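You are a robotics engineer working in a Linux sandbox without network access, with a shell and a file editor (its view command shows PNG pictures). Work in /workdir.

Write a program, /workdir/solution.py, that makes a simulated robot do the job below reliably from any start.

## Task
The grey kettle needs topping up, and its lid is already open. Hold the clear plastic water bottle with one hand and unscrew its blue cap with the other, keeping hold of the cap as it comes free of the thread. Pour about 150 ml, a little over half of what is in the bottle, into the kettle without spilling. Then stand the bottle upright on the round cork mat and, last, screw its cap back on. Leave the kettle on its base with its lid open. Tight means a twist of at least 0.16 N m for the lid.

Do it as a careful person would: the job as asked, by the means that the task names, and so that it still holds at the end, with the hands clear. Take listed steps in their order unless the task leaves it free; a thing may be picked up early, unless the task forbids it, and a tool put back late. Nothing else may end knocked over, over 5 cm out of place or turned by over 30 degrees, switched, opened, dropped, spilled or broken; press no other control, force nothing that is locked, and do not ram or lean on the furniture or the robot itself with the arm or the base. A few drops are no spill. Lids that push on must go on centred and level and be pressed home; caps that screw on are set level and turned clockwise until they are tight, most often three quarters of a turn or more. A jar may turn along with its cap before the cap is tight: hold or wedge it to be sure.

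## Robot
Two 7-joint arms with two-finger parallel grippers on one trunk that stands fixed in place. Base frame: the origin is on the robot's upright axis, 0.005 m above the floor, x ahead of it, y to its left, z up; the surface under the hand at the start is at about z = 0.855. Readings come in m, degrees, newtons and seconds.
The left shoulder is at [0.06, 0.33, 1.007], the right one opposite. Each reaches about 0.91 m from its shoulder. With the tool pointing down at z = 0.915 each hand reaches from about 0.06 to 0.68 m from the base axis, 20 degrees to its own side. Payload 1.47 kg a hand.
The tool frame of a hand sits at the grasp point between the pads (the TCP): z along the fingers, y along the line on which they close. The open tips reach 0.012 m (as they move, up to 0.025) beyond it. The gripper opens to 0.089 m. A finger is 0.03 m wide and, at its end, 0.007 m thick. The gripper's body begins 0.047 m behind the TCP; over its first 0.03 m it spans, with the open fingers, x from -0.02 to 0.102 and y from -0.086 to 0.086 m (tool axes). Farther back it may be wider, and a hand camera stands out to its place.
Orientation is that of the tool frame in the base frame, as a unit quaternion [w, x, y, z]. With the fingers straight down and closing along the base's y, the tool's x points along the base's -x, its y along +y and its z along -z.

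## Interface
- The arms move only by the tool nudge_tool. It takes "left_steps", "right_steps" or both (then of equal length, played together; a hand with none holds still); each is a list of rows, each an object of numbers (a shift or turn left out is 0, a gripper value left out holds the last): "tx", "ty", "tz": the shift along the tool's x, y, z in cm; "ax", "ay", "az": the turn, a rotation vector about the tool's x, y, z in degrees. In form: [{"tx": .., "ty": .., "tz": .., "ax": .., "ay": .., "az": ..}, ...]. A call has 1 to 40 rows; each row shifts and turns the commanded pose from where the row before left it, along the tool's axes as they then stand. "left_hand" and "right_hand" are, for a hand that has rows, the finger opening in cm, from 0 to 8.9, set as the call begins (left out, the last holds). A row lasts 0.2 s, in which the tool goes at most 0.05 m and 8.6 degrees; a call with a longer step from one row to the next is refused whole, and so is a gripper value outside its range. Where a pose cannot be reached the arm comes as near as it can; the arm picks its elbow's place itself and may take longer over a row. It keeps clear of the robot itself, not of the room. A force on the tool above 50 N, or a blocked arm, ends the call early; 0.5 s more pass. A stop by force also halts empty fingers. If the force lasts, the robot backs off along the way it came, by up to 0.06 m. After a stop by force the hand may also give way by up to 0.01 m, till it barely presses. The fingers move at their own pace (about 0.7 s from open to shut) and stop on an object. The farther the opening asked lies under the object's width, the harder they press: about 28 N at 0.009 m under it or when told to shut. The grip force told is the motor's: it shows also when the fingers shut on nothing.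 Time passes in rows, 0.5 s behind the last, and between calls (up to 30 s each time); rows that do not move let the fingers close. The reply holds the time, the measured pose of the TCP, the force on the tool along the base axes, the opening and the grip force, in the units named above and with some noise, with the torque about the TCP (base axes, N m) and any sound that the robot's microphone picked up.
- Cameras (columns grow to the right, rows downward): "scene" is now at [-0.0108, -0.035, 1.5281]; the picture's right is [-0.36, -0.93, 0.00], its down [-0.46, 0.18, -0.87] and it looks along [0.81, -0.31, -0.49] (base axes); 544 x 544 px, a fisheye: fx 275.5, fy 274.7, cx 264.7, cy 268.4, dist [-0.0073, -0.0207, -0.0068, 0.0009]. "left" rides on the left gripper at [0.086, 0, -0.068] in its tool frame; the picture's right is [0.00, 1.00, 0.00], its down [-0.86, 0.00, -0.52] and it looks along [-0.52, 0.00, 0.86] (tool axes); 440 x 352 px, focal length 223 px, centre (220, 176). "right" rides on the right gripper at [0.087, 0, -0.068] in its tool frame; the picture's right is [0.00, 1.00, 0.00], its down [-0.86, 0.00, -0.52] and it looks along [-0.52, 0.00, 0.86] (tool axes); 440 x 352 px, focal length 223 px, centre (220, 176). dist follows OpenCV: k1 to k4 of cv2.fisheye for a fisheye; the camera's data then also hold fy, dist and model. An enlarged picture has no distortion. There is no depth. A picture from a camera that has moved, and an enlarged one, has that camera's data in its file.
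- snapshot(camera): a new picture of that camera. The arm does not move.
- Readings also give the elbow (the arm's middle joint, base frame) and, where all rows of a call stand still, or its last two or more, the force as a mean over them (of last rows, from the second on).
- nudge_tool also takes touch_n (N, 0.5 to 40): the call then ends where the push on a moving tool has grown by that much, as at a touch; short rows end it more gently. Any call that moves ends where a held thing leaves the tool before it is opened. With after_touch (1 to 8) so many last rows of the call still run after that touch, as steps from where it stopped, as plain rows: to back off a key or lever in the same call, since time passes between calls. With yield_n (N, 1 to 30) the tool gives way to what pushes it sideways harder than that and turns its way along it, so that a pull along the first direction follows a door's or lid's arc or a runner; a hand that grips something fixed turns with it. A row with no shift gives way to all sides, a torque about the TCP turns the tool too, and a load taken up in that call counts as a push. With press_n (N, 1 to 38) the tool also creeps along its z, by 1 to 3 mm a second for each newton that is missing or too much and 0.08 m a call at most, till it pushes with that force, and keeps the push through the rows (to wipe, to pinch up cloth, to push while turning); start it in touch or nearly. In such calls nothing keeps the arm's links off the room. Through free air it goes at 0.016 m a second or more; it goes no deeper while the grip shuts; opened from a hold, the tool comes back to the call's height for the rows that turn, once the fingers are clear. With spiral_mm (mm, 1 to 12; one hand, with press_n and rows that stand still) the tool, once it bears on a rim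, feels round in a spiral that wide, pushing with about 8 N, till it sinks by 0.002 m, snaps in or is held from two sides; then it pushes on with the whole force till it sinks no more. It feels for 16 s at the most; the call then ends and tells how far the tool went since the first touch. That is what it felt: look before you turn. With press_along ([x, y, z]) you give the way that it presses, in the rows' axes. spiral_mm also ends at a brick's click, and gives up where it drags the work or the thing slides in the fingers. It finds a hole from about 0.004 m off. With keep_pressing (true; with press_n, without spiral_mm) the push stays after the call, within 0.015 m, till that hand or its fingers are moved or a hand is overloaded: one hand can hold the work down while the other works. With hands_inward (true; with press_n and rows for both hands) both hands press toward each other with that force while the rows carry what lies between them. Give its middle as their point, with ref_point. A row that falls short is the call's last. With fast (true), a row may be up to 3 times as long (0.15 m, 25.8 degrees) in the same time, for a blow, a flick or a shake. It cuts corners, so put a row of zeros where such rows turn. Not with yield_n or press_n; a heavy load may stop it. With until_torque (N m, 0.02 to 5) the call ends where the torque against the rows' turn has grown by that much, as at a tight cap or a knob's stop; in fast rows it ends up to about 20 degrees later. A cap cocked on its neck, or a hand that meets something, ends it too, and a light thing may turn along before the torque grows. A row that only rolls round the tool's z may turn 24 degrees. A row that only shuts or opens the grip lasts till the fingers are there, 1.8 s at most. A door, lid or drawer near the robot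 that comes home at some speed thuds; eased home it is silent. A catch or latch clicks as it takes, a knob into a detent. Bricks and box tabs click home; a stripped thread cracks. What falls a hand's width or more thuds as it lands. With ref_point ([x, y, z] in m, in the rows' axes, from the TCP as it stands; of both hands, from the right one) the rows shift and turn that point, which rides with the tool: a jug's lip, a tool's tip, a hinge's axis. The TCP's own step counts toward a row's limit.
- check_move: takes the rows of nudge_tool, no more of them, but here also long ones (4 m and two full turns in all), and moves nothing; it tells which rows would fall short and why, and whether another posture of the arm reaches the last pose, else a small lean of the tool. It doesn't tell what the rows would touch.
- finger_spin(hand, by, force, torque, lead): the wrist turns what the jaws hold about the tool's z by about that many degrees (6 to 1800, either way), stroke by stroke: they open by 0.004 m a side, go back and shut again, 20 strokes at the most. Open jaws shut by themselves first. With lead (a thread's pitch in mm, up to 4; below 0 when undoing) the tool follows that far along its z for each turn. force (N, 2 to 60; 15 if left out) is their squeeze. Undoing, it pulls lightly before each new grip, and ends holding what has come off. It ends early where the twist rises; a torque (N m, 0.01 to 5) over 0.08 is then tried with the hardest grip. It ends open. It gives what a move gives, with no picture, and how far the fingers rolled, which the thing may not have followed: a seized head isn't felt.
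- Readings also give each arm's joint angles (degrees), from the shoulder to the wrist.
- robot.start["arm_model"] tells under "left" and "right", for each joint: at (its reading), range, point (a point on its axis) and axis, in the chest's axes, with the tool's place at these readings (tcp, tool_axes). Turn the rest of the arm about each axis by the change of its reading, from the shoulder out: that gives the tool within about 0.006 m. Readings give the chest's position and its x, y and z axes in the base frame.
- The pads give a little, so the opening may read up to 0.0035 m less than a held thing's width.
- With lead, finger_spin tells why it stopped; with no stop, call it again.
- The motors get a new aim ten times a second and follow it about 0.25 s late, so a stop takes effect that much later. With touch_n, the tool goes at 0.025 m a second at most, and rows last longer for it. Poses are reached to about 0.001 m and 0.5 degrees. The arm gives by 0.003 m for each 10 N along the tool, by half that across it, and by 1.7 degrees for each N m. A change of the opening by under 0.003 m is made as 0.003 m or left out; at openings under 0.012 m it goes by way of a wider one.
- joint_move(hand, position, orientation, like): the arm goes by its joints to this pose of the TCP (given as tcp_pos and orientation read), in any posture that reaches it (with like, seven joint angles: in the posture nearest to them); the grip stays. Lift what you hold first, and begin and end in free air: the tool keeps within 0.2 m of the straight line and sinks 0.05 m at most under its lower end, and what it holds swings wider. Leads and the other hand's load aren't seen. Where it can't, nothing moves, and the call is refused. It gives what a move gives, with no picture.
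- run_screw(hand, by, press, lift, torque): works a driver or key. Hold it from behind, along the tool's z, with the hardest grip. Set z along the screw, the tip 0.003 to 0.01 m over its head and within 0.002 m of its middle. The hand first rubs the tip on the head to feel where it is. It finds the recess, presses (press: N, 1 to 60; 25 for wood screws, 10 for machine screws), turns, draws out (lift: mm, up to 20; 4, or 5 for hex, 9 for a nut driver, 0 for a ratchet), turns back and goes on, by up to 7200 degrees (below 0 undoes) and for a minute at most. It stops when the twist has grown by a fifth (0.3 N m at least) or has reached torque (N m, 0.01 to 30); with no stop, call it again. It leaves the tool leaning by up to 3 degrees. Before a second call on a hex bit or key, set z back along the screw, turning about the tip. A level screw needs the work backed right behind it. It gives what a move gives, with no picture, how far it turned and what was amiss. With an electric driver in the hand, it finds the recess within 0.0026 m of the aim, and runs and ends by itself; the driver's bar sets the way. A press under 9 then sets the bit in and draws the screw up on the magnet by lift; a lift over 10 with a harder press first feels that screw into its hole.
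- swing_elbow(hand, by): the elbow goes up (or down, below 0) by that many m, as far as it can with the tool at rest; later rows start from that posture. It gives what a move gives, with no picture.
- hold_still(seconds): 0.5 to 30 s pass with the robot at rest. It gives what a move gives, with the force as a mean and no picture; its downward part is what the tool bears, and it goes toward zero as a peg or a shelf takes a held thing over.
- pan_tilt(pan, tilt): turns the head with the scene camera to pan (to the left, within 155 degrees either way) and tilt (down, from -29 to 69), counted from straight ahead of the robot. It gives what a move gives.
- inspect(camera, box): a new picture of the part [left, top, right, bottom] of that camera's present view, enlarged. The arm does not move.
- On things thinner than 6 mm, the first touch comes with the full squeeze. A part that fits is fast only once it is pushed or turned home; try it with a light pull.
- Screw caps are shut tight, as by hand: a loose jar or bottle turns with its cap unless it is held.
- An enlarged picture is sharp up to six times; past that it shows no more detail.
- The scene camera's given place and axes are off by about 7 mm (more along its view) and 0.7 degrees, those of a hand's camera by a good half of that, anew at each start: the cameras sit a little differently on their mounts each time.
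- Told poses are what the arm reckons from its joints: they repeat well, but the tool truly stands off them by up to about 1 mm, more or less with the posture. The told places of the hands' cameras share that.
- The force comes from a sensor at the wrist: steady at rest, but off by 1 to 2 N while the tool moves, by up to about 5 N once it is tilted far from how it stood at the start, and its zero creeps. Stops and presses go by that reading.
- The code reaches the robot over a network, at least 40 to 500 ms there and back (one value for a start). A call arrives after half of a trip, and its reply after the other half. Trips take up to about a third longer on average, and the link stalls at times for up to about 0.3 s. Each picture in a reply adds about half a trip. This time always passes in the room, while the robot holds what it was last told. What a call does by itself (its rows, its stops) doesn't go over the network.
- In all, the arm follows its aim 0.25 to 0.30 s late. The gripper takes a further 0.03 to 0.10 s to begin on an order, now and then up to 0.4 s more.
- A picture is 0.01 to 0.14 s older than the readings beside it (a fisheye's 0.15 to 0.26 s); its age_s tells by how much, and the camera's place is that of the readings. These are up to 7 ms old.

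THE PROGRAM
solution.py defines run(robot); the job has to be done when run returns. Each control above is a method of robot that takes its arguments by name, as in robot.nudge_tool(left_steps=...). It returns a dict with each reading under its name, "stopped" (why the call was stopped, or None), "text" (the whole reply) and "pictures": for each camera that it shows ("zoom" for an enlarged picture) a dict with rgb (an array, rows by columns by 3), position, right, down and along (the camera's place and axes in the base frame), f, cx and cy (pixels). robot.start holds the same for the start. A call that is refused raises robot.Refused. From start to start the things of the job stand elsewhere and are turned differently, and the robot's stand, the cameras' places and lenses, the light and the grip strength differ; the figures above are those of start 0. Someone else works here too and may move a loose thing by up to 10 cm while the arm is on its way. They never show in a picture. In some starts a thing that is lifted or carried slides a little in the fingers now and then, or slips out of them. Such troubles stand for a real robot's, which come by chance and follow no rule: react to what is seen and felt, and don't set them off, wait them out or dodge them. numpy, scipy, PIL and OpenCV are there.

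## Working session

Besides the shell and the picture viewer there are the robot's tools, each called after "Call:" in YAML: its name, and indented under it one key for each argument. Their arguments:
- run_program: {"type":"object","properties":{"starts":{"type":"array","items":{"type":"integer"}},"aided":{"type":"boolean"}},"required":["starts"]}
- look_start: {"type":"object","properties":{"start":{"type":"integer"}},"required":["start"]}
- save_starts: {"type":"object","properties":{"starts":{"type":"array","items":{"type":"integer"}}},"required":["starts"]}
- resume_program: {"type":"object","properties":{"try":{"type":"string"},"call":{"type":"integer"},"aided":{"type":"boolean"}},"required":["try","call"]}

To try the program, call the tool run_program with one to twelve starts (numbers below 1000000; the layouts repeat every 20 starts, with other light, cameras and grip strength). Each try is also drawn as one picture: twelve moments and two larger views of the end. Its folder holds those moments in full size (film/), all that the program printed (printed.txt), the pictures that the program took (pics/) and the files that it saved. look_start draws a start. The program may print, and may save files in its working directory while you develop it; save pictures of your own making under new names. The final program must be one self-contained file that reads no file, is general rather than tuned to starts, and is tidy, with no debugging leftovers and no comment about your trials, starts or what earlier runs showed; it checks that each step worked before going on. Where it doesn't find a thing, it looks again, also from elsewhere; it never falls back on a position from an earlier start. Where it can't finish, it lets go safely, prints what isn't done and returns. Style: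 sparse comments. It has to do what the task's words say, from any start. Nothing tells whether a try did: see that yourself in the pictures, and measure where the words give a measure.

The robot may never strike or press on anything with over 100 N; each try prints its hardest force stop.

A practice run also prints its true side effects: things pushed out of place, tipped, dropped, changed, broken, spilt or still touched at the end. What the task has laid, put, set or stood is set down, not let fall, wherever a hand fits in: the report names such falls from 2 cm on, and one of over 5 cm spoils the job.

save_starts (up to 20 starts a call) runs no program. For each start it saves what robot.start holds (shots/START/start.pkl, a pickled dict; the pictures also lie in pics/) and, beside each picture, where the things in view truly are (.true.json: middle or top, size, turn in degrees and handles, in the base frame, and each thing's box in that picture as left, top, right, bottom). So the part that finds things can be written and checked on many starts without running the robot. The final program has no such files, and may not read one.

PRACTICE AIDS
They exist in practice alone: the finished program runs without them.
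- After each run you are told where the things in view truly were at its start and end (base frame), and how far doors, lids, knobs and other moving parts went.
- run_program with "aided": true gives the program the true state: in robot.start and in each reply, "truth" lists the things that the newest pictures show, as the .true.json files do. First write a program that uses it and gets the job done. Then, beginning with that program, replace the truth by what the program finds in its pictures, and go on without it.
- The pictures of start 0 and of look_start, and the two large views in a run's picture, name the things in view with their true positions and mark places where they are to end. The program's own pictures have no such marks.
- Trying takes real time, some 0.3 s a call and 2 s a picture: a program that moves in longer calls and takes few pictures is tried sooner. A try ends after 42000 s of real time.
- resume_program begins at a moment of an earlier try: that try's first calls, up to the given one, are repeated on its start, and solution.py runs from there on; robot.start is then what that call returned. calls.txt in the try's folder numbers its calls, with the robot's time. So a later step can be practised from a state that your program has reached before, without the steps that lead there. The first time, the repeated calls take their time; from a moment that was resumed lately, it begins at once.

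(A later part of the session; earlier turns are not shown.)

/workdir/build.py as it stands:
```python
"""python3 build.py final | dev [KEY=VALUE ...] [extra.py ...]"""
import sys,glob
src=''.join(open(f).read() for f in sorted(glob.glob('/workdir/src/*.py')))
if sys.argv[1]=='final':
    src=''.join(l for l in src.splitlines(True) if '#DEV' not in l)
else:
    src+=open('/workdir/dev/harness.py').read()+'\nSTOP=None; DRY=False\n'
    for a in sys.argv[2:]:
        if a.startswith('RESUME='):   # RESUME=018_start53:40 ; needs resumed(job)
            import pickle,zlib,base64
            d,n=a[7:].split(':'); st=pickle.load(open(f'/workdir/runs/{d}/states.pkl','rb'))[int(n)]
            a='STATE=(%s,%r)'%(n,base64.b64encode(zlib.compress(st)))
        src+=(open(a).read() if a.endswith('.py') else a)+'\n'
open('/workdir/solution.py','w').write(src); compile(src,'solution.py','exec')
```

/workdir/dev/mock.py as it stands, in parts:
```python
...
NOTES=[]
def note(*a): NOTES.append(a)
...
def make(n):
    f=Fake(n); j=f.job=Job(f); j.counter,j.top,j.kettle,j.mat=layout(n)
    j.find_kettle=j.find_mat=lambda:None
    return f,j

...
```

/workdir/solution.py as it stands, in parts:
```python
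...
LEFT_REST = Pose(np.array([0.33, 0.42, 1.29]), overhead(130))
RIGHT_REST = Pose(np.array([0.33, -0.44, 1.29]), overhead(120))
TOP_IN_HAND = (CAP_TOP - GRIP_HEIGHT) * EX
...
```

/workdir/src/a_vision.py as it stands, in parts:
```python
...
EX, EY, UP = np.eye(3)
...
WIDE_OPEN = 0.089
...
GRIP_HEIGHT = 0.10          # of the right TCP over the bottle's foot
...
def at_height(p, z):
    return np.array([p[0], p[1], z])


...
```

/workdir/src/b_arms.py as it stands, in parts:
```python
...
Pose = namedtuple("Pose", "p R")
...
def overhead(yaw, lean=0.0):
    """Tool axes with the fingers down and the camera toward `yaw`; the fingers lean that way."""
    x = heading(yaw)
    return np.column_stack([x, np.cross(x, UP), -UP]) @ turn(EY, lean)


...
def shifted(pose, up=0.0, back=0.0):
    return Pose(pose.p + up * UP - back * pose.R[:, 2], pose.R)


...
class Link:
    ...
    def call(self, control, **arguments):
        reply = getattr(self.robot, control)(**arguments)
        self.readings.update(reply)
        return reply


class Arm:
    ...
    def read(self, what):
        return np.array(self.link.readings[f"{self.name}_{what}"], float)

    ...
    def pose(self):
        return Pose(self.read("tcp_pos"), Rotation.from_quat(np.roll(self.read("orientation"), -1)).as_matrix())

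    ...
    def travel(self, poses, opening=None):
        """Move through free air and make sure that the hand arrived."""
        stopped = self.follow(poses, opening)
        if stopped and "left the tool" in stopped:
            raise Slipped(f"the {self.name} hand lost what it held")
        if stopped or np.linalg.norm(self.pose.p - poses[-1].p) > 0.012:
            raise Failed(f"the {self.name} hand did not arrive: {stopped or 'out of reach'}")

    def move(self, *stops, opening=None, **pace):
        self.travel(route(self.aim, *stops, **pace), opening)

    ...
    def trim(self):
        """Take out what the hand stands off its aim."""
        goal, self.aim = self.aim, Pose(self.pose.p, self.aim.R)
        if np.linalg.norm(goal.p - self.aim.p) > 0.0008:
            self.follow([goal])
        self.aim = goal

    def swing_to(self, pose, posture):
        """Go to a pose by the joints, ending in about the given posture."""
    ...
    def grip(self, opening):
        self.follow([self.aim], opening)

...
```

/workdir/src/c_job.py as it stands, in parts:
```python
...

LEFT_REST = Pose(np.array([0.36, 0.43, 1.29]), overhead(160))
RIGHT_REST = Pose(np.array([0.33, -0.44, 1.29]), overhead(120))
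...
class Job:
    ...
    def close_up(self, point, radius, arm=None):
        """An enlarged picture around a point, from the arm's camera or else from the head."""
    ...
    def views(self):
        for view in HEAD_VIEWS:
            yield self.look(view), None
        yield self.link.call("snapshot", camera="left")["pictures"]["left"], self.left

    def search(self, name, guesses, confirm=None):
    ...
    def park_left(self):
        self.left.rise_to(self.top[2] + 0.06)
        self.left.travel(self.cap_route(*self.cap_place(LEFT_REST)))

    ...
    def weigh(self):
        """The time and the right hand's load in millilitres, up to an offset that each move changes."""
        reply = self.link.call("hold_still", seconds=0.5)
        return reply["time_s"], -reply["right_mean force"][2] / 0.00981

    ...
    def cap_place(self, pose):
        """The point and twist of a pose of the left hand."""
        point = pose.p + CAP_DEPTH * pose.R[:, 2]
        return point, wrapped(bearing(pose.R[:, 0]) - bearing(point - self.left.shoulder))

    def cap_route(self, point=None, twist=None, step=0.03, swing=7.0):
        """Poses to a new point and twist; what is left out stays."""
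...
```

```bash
        way, yaw = left.best([option(spot, twist) for spot in spots for twist in (-90, -50, 50, 90)
                              if flat_distance(spot, self.mat) > MAT_RADIUS + 0.08], self.room_beside_bottle)
        note("lay", way[-1].p, "yaw", yaw, "lean", lean, left.record)  #DEV
        left.travel(way)
        left.feel(-0.045, 2.5, step=0.0015)
        left.move(shifted(left.aim, 0.001))
        left.grip(CAP_WIDTH + 0.018)
        left.move(shifted(left.aim, 0.045), Pose(left.aim.p + 0.08 * UP, overhead(yaw)), step=0.02)
        return yaw

    # Giving up

    def let_go(self):
        """Put down what is held and take the hands away."""
        left, right = self.left, self.right
        if self.top is None:
            return
        if self.capped:
            left.grip(WIDE_OPEN)
        self.park_left()
        if right.holds(2 * BOTTLE_RADIUS):
            right.feel(-0.08, 2.5)
        if right.aim.p[2] < self.counter + CAP_TOP:
            self.withdraw_right()
        if left.holds(CAP_WIDTH):
            self.lay_cap(self.lean)


def run(robot):
    job = Job(robot)
    steps = [("find the things", job.survey), ("take hold of the bottle", job.take_bottle),
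             ("unscrew the cap", job.uncap), ("pour the water", job.pour),
             ("stand the bottle on the mat", job.stand_on_mat), ("screw the cap back on", job.recap)]
    for index, (name, step) in enumerate(steps):
        note("=====", name)  #DEV
        try:
            step()
        except (Failed, robot.Refused) as reason:
            print(f"Stopped: {reason}. Not done: {', '.join(name for name, _ in steps[index:])}.")
            try:
                job.let_go()
            except (Failed, robot.Refused) as trouble:
                print(f"The hands are not clear: {trouble}.")
            return
E
python3 - <<'E'
s=open('/workdir/src/b_arms.py').read()
s=s.replace('''        """Of (poses, cost, label) options, the poses and label of the safest."""''','''        """Of (poses, cost, label) options, the label of the safest."""''').replace("winner, record = (poses, label), min(margins) - cost","winner, record = label, min(margins) - cost")
s=s.replace('''def shifted(pose,''','''def pinching(place, yaw, lean):
    """The pose that pinches a low thing on the ground; leaning far, it uses the pads' lower corners."""
    R = overhead(yaw, lean)
    corner = R @ [-0.5 * FINGER_WIDTH, 0, FINGER_REACH]
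    return Pose(at_height(place - (corner if lean > 30 else CAP_DEPTH * R[:, 2]), place[2] - corner[2]), R)


def shifted(pose,''')
open('/workdir/src/b_arms.py','w').write(s)
s=open('/workdir/src/a_vision.py').read()
s=s.replace('''WIDE_OPEN = 0.089
''','''WIDE_OPEN = 0.089
FINGER_WIDTH = 0.03
''').replace('''DOSE_ML = 150.0
''','''DOSE_ML = 150.0
ML_PER_DEGREE = 22.0        # that a further tilt frees
FLOW_LEAD = 0.55            # seconds by which a new rate sets in before a step ends
''')
open('/workdir/src/a_vision.py','w').write(s)
E
cat > dev/dosesim.py <<'E'
exec(open('/workdir/dev/mock.py').read())
sys.path.insert(0,'/workdir/dev'); import flow
DRY=False; _print=print
def trial(V0,lat,par,lag,seed,noise=1.8):
    rng=np.random.default_rng(seed); S=dict(t=100.,V=V0,b=0.,off=0.,knots=[(0,82.)],hist=[],peak=0,steps=0)
    def adv(d):
        for _ in range(int(round(d/.05))):
            S['t']+=.05; q=flow.Q(np.interp(S['t']-.28,*zip(*S['knots'])),S['V'],*par); S['V']-=.05*q; S['peak']=max(S['peak'],q); S['b']+=noise*rng.normal()*.05**.5; S['hist'].append((S['t'],S['V']+S['b']))
    class J:
        def tip(s,tilt,swing):
            adv(lat*rng.uniform(1,1.5)); a=S['knots'][-1][1]; n=int(abs(tilt-a)/swing)+1; S['knots']+=[(S['t'],a),(S['t']+.2*n,tilt)]; adv(.2*n+.5); S['off']=9*rng.normal(); S['steps']+=1
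        def weigh(s):
            adv(lat*rng.uniform(1,1.5)+1.0); return S['t'],np.interp(S['t']-lag,*zip(*S['hist']))+S['off']+noise/1.8*rng.normal()
    j=J()
    try: Job.dose(j)
    except Failed: pass
    T=S['t']-100; j.tip(78.,6.)
    return V0-S['V'],T,S['peak'],S['steps']-1
print=lambda *a:None
for par,lag,Vn in (((37.2,.00248,1.64),.25,260),((30.2,.00096,2.02),.5,245),((22.55,-.00048,2.27),.75,228)):
    for lat in (.07,.45):
        out=[]
        for dV in (-45,-20,0,20,45):
            R=np.array([trial(Vn+dV,lat,par,lag,s) for s in range(25)]); out.append('%3.0f±%.0f T%2.0f pk%2.0f n%.1f'%(R[:,0].mean(),R[:,0].std(),*R[:,1:].mean(0)))
        _print(lag,lat,' | '.join(out))
E
python3 dev/dosesim.py
```

```text
0.25 0.07 167±16 T13 pk42 n2.9 | 160±13 T10 pk39 n2.1 | 164±13 T10 pk46 n2.2 | 167±14 T10 pk54 n2.1 | 164±10 T 8 pk65 n1.1
0.25 0.45 178±21 T18 pk36 n3.4 | 180±16 T15 pk38 n2.6 | 179±16 T13 pk46 n2.2 | 184±15 T12 pk54 n2.2 | 189±16 T12 pk65 n1.7
0.5 0.07 150±13 T12 pk42 n2.6 | 148±12 T10 pk38 n2.0 | 149±10 T10 pk42 n2.1 | 155±10 T10 pk52 n2.1 | 154±10 T 8 pk65 n1.2
0.5 0.45 164±18 T17 pk36 n3.1 | 167±17 T14 pk35 n2.4 | 168±12 T13 pk42 n2.2 | 172±13 T12 pk52 n2.2 | 178±15 T12 pk65 n1.7
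0.75 0.07 139±12 T12 pk39 n2.6 | 135±11 T 9 pk39 n2.0 | 134±8 T 9 pk36 n2.0 | 140±7 T10 pk44 n2.0 | 136±7 T 8 pk57 n1.0
0.75 0.45 147±17 T16 pk34 n3.0 | 150±16 T13 pk33 n2.3 | 150±10 T12 pk35 n2.1 | 156±12 T12 pk44 n2.0 | 158±14 T11 pk57 n1.5
```

```bash
cd /workdir && python3 - <<'E'
s=open('dev/mock.py').read()
s=s.replace("    j.find_kettle=j.find_mat=lambda:None\n","    j.find_kettle=lambda:j.kettle; j.find_mat=lambda:j.mat; j.glance_at_kettle=lambda g:g\n")
open('dev/mock.py','w').write(s)
E
cat > dev/p2.py <<'E'
exec(open('/workdir/dev/mock.py').read())
def setup(n,dtop=0,dmat=0):
    f,j=make(n); NOTES.clear(); j.top=j.top+dtop; j.mat=j.mat+dmat
    j.find_bottle=lambda:j.top; j.glance_at_top=lambda g:g; j.close_up=lambda *a,**k:None
    def sight(arm,poses,guess,fit):
        for p in poses: arm.travel(p)
        return guess
    j.sight=sight
    for a in(j.left,j.right): a.holds=lambda w:True
    def lfeel(up,force,step=0):
        l=j.left
        if l.aim.p[2]<1.0: l.move(Pose(at_height(l.aim.p,j.counter+.027),l.aim.R))
        elif up<-.02: l.move(shifted(l.aim,-.03+.013*np.cos(np.radians(j.lean))+.016*np.tan(np.radians(j.lean))))
        return up<0
    j.left.feel=lfeel
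    def rfeel(up,force,step=0): j.right.move(Pose(at_height(j.right.aim.p,j.counter+.112),j.right.aim.R)); return True
    j.right.feel=rfeel
    j.dose=lambda:j.tip(97.,3.); j.check_hold=lambda:TOP_IN_HAND; j.cap_edge=lambda:0; j.head_camera=f.start['pictures']['scene']; globals().update(wears_cap=lambda *a:j.capped)
    fol=j.left.follow; tot=[0]
    def follow(poses,opening=None,**o):
        a=j.cap_place(j.left.aim)[1]; r=fol(poses,opening,**o)
        if 'until_torque' in o:
            tot[0]+=a-j.cap_place(j.left.aim)[1]
            if tot[0]>270: return 'torque'
        return r
    j.left.follow=follow
    j.left.swing_to(LEFT_REST, [-10, -20, 0, 85, 0, 115, 130]); j.right.swing_to(RIGHT_REST, [-20, -20, 0, 85, 0, 115, -140])
    return f,j
def margin(f,j,h):
    Q=np.array(f.qs[h]); lim=getattr(j,h).limits; M=np.minimum(Q-lim[0],lim[1]-Q); return '%s %.0f(j%d)'%(h[0].upper(),M.min(),M.min(0).argmin()+1)
def trial(n,dtop=0,dmat=0):
    t=time.time(); f,j=setup(n,dtop,dmat); T=j.top; res='ok'; rec=0
    try:
        for s in (j.take_bottle,j.uncap,j.pour,j.stand_on_mat,j.recap): s()
    except Failed as e: res='FAIL %s %s'%(s.__name__,e)
    out=[]
    for a in NOTES:
        if a[0]=='plan grip': out.append('grip %.0f/%.2f'%a[1:])
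        if a[0]=='pour': out.append('pour %.0f/%.2f'%a[2:])
        if a[0]=='span': out.append('span %.0f L%.0f'%a[1:])
    print(n,T[:2],j.mat[:2],*out,'mat %.2f'%j.right.record,margin(f,j,'left'),margin(f,j,'right'),res,'%.1fs'%(time.time()-t))
if __name__=='__main__':
    for n in range(20):
        if n!=9: trial(n)
E
python3 dev/p2.py
```

```text
0 [ 0.55 -0.03] [0.41 0.2 ] grip 56/0.35 span 75 L14 pour 36/0.50 span 75 L14 mat 0.67 L 33(j7) R 10(j7) ok 1.0s
1 [ 0.4  -0.02] [0.67 0.27] grip 84/0.91 span 75 L14 pour 60/0.74 span 65 L14 mat 0.88 L -34(j4) R 18(j7) ok 0.9s
2 [0.54 0.06] [0.33 0.11] grip 63/0.33 span 155 L0 pour 60/0.63 span 155 L0 mat 1.00 L 19(j7) R 9(j7) ok 1.0s
3 [0.6  0.12] [0.54 0.34] grip 64/0.35 span 75 L14 pour 42/0.50 span 75 L14 mat 0.97 L 32(j7) R 12(j7) ok 1.2s
4 [ 0.42 -0.03] [0.42 0.21] grip 69/0.96 span 155 L0 pour 60/0.74 span 155 L0 mat 0.87 L 18(j7) R 19(j7) ok 0.7s
5 [0.5  0.04] [0.55 0.23] grip 64/0.37 span 155 L0 pour 54/0.58 span 155 L0 mat 0.81 L 19(j7) R 10(j7) ok 0.9s
6 [0.58 0.3 ] [0.4  0.09] grip 81/0.97 span 155 L0 pour 60/0.69 span 155 L0 mat 0.92 L 20(j7) R 15(j7) ok 0.7s
7 [0.34 0.01] [0.42 0.29] grip 87/0.92 span 155 L0 pour 66/0.69 span 155 L0 mat 0.87 L 19(j7) R 17(j4) ok 0.9s
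8 [0.41 0.04] [0.53 0.44] grip 71/1.00 span 155 L0 pour 60/0.74 span 155 L0 mat 1.00 L 18(j7) R 11(j7) ok 1.1s
10 [ 0.41 -0.04] [0.42 0.19] grip 87/0.88 span 155 L0 pour 60/0.74 span 155 L0 mat 0.94 L 18(j7) R 20(j7) ok 0.9s
11 [0.57 0.03] [0.43 0.28] grip 66/0.40 span 75 L14 pour 48/0.48 span 75 L14 mat 0.69 L 33(j7) R 15(j7) ok 1.0s
12 [0.56 0.09] [0.41 0.35] grip 64/0.33 span 75 L14 pour 54/0.53 span 75 L14 mat 0.89 L 33(j7) R 9(j7) ok 1.0s
13 [0.32 0.14] [0.47 0.18] grip 85/1.00 span 155 L0 pour 66/0.62 span 155 L0 mat 1.00 L 21(j7) R 14(j4) ok 0.9s
14 [ 0.44 -0.11] [0.6 0.2] grip 60/0.54 span 75 L14 pour 60/0.74 span 75 L14 mat 0.75 L 32(j7) R 15(j4) ok 0.9s
15 [ 0.34 -0.04] [0.57 0.23] grip 95/0.88 span 155 L0 pour 60/0.74 span 155 L0 mat 0.73 L 19(j7) R 16(j7) ok 0.9s
16 [0.29 0.07] [0.47 0.24] grip 102/0.91 span 155 L0 pour 60/0.74 span 155 L0 mat 0.83 L 20(j7) R 18(j7) ok 1.0s
17 [ 0.38 -0.06] [0.43 0.42] grip 88/0.88 span 155 L0 pour 60/0.74 span 155 L0 mat 1.00 L 18(j7) R 18(j7) ok 0.9s
18 [ 0.34 -0.11] [0.55 0.14] grip 86/0.80 span 155 L0 pour 66/0.61 span 155 L0 mat 0.97 L 17(j7) R 14(j4) ok 1.0s
19 [ 0.34 -0.1 ] [0.49 0.17] grip 99/0.82 span 155 L0 pour 60/0.74 span 155 L0 mat 0.90 L 18(j7) R 17(j7) ok 0.9s
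```

```bash
cd /workdir && python3 - <<'E'
s=open('src/c_job.py').read()
s=s.replace("overhead(160))","overhead(18))").replace("[-10, -20, 0, 85, 0, 115, 130]","[-10, -20, 0, 85, 0, 115, 0]")
s=s.replace('''        yield self.link.call("snapshot", camera="left")["pictures"]["left"], self.left
''','''        for twist in (140.0, -140.0):
            self.left.travel(self.cap_route(twist=twist, swing=20.0))
            yield self.link.call("snapshot", camera="left")["pictures"]["left"], self.left
''')
s=s.replace("self.left.travel(self.cap_route(*self.cap_place(LEFT_REST)))","self.left.travel(self.cap_route(LEFT_REST.p, 0.0))")
open('src/c_job.py','w').write(s)
s=open('dev/p2.py').read().replace("115, 130]","115, 0]"); open('dev/p2.py','w').write(s)
E
python3 dev/p2.py | grep -E '^(0|1|14) '
cat > dev/weigh.py <<'E'
# independent check of the amount: weigh the hovering bottle against the opened hand, with no arm move in between
NW=3
def _weigh(job,tag):
    import pickle
    r=job.right; g=r.aim; ws=[]
    for i in range(NW):
        r.move(shifted(g,0.0055)); a=job.weigh()[1]; r.grip(0.075); b=job.weigh()[1]; ws.append(a-b)
        r.move(g)
        if i==NW-1:
            r.grip(WIDE_OPEN); r.move(shifted(g,0,0.045),shifted(g,-0.02,0.06)); foot=g.p-GRIP_HEIGHT*UP
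            pic=job.close_up(foot+0.05*UP,0.06,r); pickle.dump((pic,foot,r.pose.R),open('level_%s.pkl'%tag,'wb')); r.move(shifted(g,0,0.045),g); r.trim()
        r.grip(0.056)
    note('WEIGHED',tag,np.round(ws),np.mean(ws)); print('WEIGHED',tag,np.round(ws))
_po_=Job.pour; _sm_=Job.stand_on_mat
def _pour(self): _weigh(self,'a'); _po_(self)
def _stand(self): _sm_(self); _weigh(self,'b')
Job.pour=_pour; Job.stand_on_mat=_stand
E
cat > dev/stream.py <<'E'
_w_=Job.weigh; _N=[0]
def _w(self):
    r=_w_(self)
    if self.right.aim.R[2,0]<0.05:
        _N[0]+=1
        if _N[0]==2: self.close_up(self.kettle+0.02*UP,0.08)
    return r
Job.weigh=_w
E
python3 build.py dev dev/weigh.py
```

```text
0 [ 0.55 -0.03] [0.41 0.2 ] grip 56/0.35 span 75 L14 pour 36/0.50 span 75 L14 mat 0.67 L 37(j4) R 10(j7) ok 1.0s
1 [ 0.4  -0.02] [0.67 0.27] grip 84/0.91 span 75 L14 pour 60/0.74 span 65 L14 mat 0.88 L -40(j4) R 18(j7) ok 0.9s
14 [ 0.44 -0.11] [0.6 0.2] grip 60/0.54 span 75 L14 pour 60/0.74 span 75 L14 mat 0.75 L 51(j4) R 15(j4) ok 0.9s
```

Call:
run_program:
  starts: [43,45,48,52]
  aided: true

```text
start 43: the program ran to its end; ended at 204 s after 154 calls; force stops 0; side effects: none; picture: runs/019_start43/film.png
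truly, at the start (base frame, m): large water bottle middle [0.602, 0.124, 0.982], turned 127.0 degrees; kettle middle [0.56, -0.269, 0.971], turned -96.0 degrees; cork trivet middle [0.541, 0.344, 0.863], turned 161.0 degrees; lid middle [0.602, 0.124, 1.104], turned 127.0 degrees; kettle lid middle [0.559, -0.291, 1.129], turned to 82.0 degrees (shut 0.0, open 82.0)
truly, at the end (base frame, m): large water bottle middle [0.54, 0.341, 0.994], turned 150.0 degrees; kettle middle [0.56, -0.269, 0.971], turned -96.0 degrees; cork trivet middle [0.541, 0.345, 0.863], turned 161.0 degrees; lid middle [0.54, 0.341, 1.116], turned 174.0 degrees; water heater gas cock middle [0.835, 0.488, 1.202], turned to -0.0 degrees (shut 0.0, open 90.0); seedling crate middle [0.837, 0.359, 1.032], turned -96.0 degrees; water heater igniter button middle [0.72, 0.564, 1.377], slid to -0.0 (shut 0.0, open 0.002); seedling crate middle [0.837, 0.359, 0.915], turned -96.0 degrees; pot lid middle [0.589, 0.581, 0.875], turned -96.0 degrees; water heater knob middle [0.723, 0.659, 1.377], turned to 0.0 degrees (shut 0.0, open 170.0); plastic beaker middle [0.823, 0.128, 0.917], turned -96.0 degrees
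truly, parts that move: kettle lid turns from 0 (shut) to 82 (open) degrees: 82 at the start, 81.9 to 82 on the way, 81.9 at the end; water heater igniter button slides from 0 (shut) to 2 (open) mm: -0 at the start, -0 to -0 on the way, -0 at the end; water heater knob turns from 0 (shut) to 170 (open) degrees: 0 at the start, 0 to 0 on the way, 0 at the end; kettle switch turns from 0 (shut) to 14 (open) degrees: 0 at the start, 0 to 0 on the way, 0 at the end; water heater gas cock turns from 0 (shut) to 90 (open) degrees: -0 at the start, -0 to -0 on the way, -0 at the end; kitchen top drawer slides from 0 (shut) to 384 (open) mm: 0 at the start, 0 to 0 on the way, 0 at the end; cooker gas cock turns from 0 (shut) to 90 (open) degrees: 90 at the start, 90 to 90 on the way, 90 at the end
WEIGHED a [427. 416. 424.]
Poured about 150 ml.
WEIGHED b [273. 244. 248.]

start 45: the program ran to its end; ended at 300 s after 180 calls; force stops 0; side effects: none; picture: runs/019_start45/film.png
truly, at the start (base frame, m): large water bottle middle [0.504, 0.04, 0.98], turned -34.0 degrees; kettle middle [0.614, -0.165, 0.969], turned -85.0 degrees; cork trivet middle [0.548, 0.232, 0.861], turned 83.0 degrees; lid middle [0.504, 0.04, 1.102], turned -34.0 degrees; kettle lid middle [0.617, -0.187, 1.127], turned to 82.0 degrees (shut 0.0, open 82.0)
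truly, at the end (base frame, m): large water bottle middle [0.548, 0.233, 0.992], turned -25.0 degrees; kettle middle [0.614, -0.165, 0.969], turned -85.0 degrees; cork trivet middle [0.549, 0.232, 0.861], turned 83.0 degrees; lid middle [0.548, 0.233, 1.114], turned -76.0 degrees; plastic beaker middle [0.728, 0.23, 0.915], turned -85.0 degrees; kettle lid middle [0.617, -0.186, 1.127], turned to 81.9 degrees (shut 0.0, open 82.0); kettle base cord middle [0.759, 0.055, 0.861]; water heater knob middle [0.595, 0.778, 1.375], turned to 0.0 degrees (shut 0.0, open 170.0); seedling crate middle [0.765, 0.505, 1.03], turned -85.0 degrees; water heater gas cock middle [0.737, 0.632, 1.2], turned to -0.0 degrees (shut 0.0, open 90.0); left curtain middle [0.741, -0.085, 1.473], its own corners [[0.685, 0.346, 1.028], [0.767, -0.523, 1.023], [0.786, -0.524, 1.926], [0.703, 0.336, 1.925]], 5% lying open
truly, parts that move: kettle lid turns from 0 (shut) to 82 (open) degrees: 82 at the start, 81.9 to 82 on the way, 81.9 at the end; water heater igniter button slides from 0 (shut) to 2 (open) mm: -0 at the start, -0 to -0 on the way, -0 at the end; water heater knob turns from 0 (shut) to 170 (open) degrees: 0 at the start, 0 to 0 on the way, 0 at the end; water heater gas cock turns from 0 (shut) to 90 (open) degrees: -0 at the start, -0 to -0 on the way, -0 at the end; kettle switch turns from 0 (shut) to 14 (open) degrees: 0 at the start, 0 to 0 on the way, 0 at the end; kitchen top drawer slides from 0 (shut) to 384 (open) mm: 0 at the start, 0 to 0 on the way, 0 at the end; cooker gas cock turns from 0 (shut) to 90 (open) degrees: 90 at the start, 90 to 90 on the way, 90 at the end; kitchen third drawer slides from 0 (shut) to 384 (open) mm: 0 at the start, 0 to 0 on the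 way, 0 at the end
Taking the cap again: the cap slid in the fingers.
WEIGHED a [419. 414. 411.]
Poured about 156 ml.
WEIGHED b [250. 252. 257.]

start 48: the program ran to its end; ended at 204 s after 141 calls; force stops 0; side effects: none; picture: runs/019_start48/film.png
truly, at the start (base frame, m): large water bottle middle [0.406, 0.035, 0.982], turned -36.0 degrees; kettle middle [0.679, -0.216, 0.971], turned -88.0 degrees; cork trivet middle [0.525, 0.438, 0.863], turned 106.0 degrees; lid middle [0.406, 0.035, 1.104], turned -36.0 degrees; kettle lid middle [0.681, -0.237, 1.13], turned to 82.0 degrees (shut 0.0, open 82.0)
truly, at the end (base frame, m): large water bottle middle [0.522, 0.444, 0.994], turned -42.0 degrees; kettle middle [0.679, -0.216, 0.971], turned -88.0 degrees; cork trivet middle [0.526, 0.438, 0.863], turned 106.0 degrees; lid middle [0.522, 0.444, 1.117], turned 65.0 degrees; water heater igniter button middle [0.715, 0.632, 1.378], slid to -0.0 (shut 0.0, open 0.002); water heater gas cock middle [0.84, 0.574, 1.202], turned to -0.0 degrees (shut 0.0, open 90.0); seedling crate middle [0.861, 0.446, 1.033], turned -88.0 degrees; pot lid middle [0.583, 0.63, 0.875], turned -88.0 degrees
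truly, parts that move: kettle lid turns from 0 (shut) to 82 (open) degrees: 82 at the start, 81.9 to 82 on the way, 81.9 at the end; water heater igniter button slides from 0 (shut) to 2 (open) mm: -0 at the start, -0 to -0 on the way, -0 at the end; kettle switch turns from 0 (shut) to 14 (open) degrees: 0 at the start, 0 to 0 on the way, 0 at the end; kitchen top drawer slides from 0 (shut) to 384 (open) mm: 0 at the start, 0 to 0 on the way, 0 at the end; water heater gas cock turns from 0 (shut) to 90 (open) degrees: -0 at the start, -0 to -0 on the way, -0 at the end; cooker gas cock turns from 0 (shut) to 90 (open) degrees: 90 at the start, 90 to 90 on the way, 90 at the end
WEIGHED a [410. 391. 418.]
Poured about 149 ml.
WEIGHED b [229. 231. 232.]

start 52: the program ran to its end; ended at 410 s after 242 calls; force stops 0; side effects: none; picture: runs/019_start52/film.png
truly, at the start (base frame, m): large water bottle middle [0.559, 0.086, 0.988], turned 157.0 degrees; kettle middle [0.616, -0.195, 0.977], turned -91.0 degrees; cork trivet middle [0.411, 0.346, 0.869], turned 73.0 degrees; lid middle [0.559, 0.086, 1.11], turned 157.0 degrees; kettle lid middle [0.616, -0.216, 1.135], turned to 82.0 degrees (shut 0.0, open 82.0)
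truly, at the end (base frame, m): large water bottle middle [0.563, 0.087, 0.988], turned 155.0 degrees; kettle middle [0.616, -0.195, 0.977], turned -91.0 degrees; cork trivet middle [0.411, 0.346, 0.869], turned 73.0 degrees; lid middle [0.415, 0.136, 0.869], turned 121.0 degrees; kettle lid middle [0.616, -0.216, 1.135], turned to 82.0 degrees (shut 0.0, open 82.0); plastic beaker middle [0.735, 0.187, 0.923], turned -91.0 degrees; kettle switch middle [0.519, -0.217, 0.901], turned to 0.0 degrees (shut 0.0, open 14.0); kettle base middle [0.617, -0.163, 0.874], turned -91.0 degrees; left curtain middle [0.75, -0.129, 1.481], its own corners [[0.741, 0.306, 1.036], [0.73, -0.567, 1.031], [0.748, -0.57, 1.934], [0.758, 0.294, 1.933]], 5% lying open; kettle base cord middle [0.783, 0.009, 0.869]; kitchen top drawer middle [0.502, -0.187, 0.722], slid to 0.0 (shut 0.0, open 0.384)
truly, parts that move: kettle lid turns from 0 (shut) to 82 (open) degrees: 82 at the start, 82 to 82 on the way, 82 at the end; water heater igniter button slides from 0 (shut) to 2 (open) mm: -0 at the start, -0 to -0 on the way, -0 at the end; kettle switch turns from 0 (shut) to 14 (open) degrees: 0 at the start, 0 to 0 on the way, 0 at the end; kitchen top drawer slides from 0 (shut) to 384 (open) mm: 0 at the start, 0 to 0 on the way, 0 at the end; water heater gas cock turns from 0 (shut) to 90 (open) degrees: -0 at the start, -0 to -0 on the way, -0 at the end; pan cupboard right door turns from 0 (shut) to 100 (open) degrees: 0 at the start, 0 to 0 on the way, 0 at the end; water heater knob turns from 0 (shut) to 170 (open) degrees: 0 at the start, 0 to 0 on the way, 0 at the end
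Taking the cap again: the cap slid in the fingers.
Taking the cap again: the cap slid in the fingers.
Taking the cap again: the cap slid in the fingers.
Taking the cap again: the cap slid in the fingers.
Taking the cap again: the cap slid in the fingers.
Stopped: the cap keeps slipping. Not done: unscrew the cap, pour the water, stand the bottle on the mat, screw the cap back on.
```

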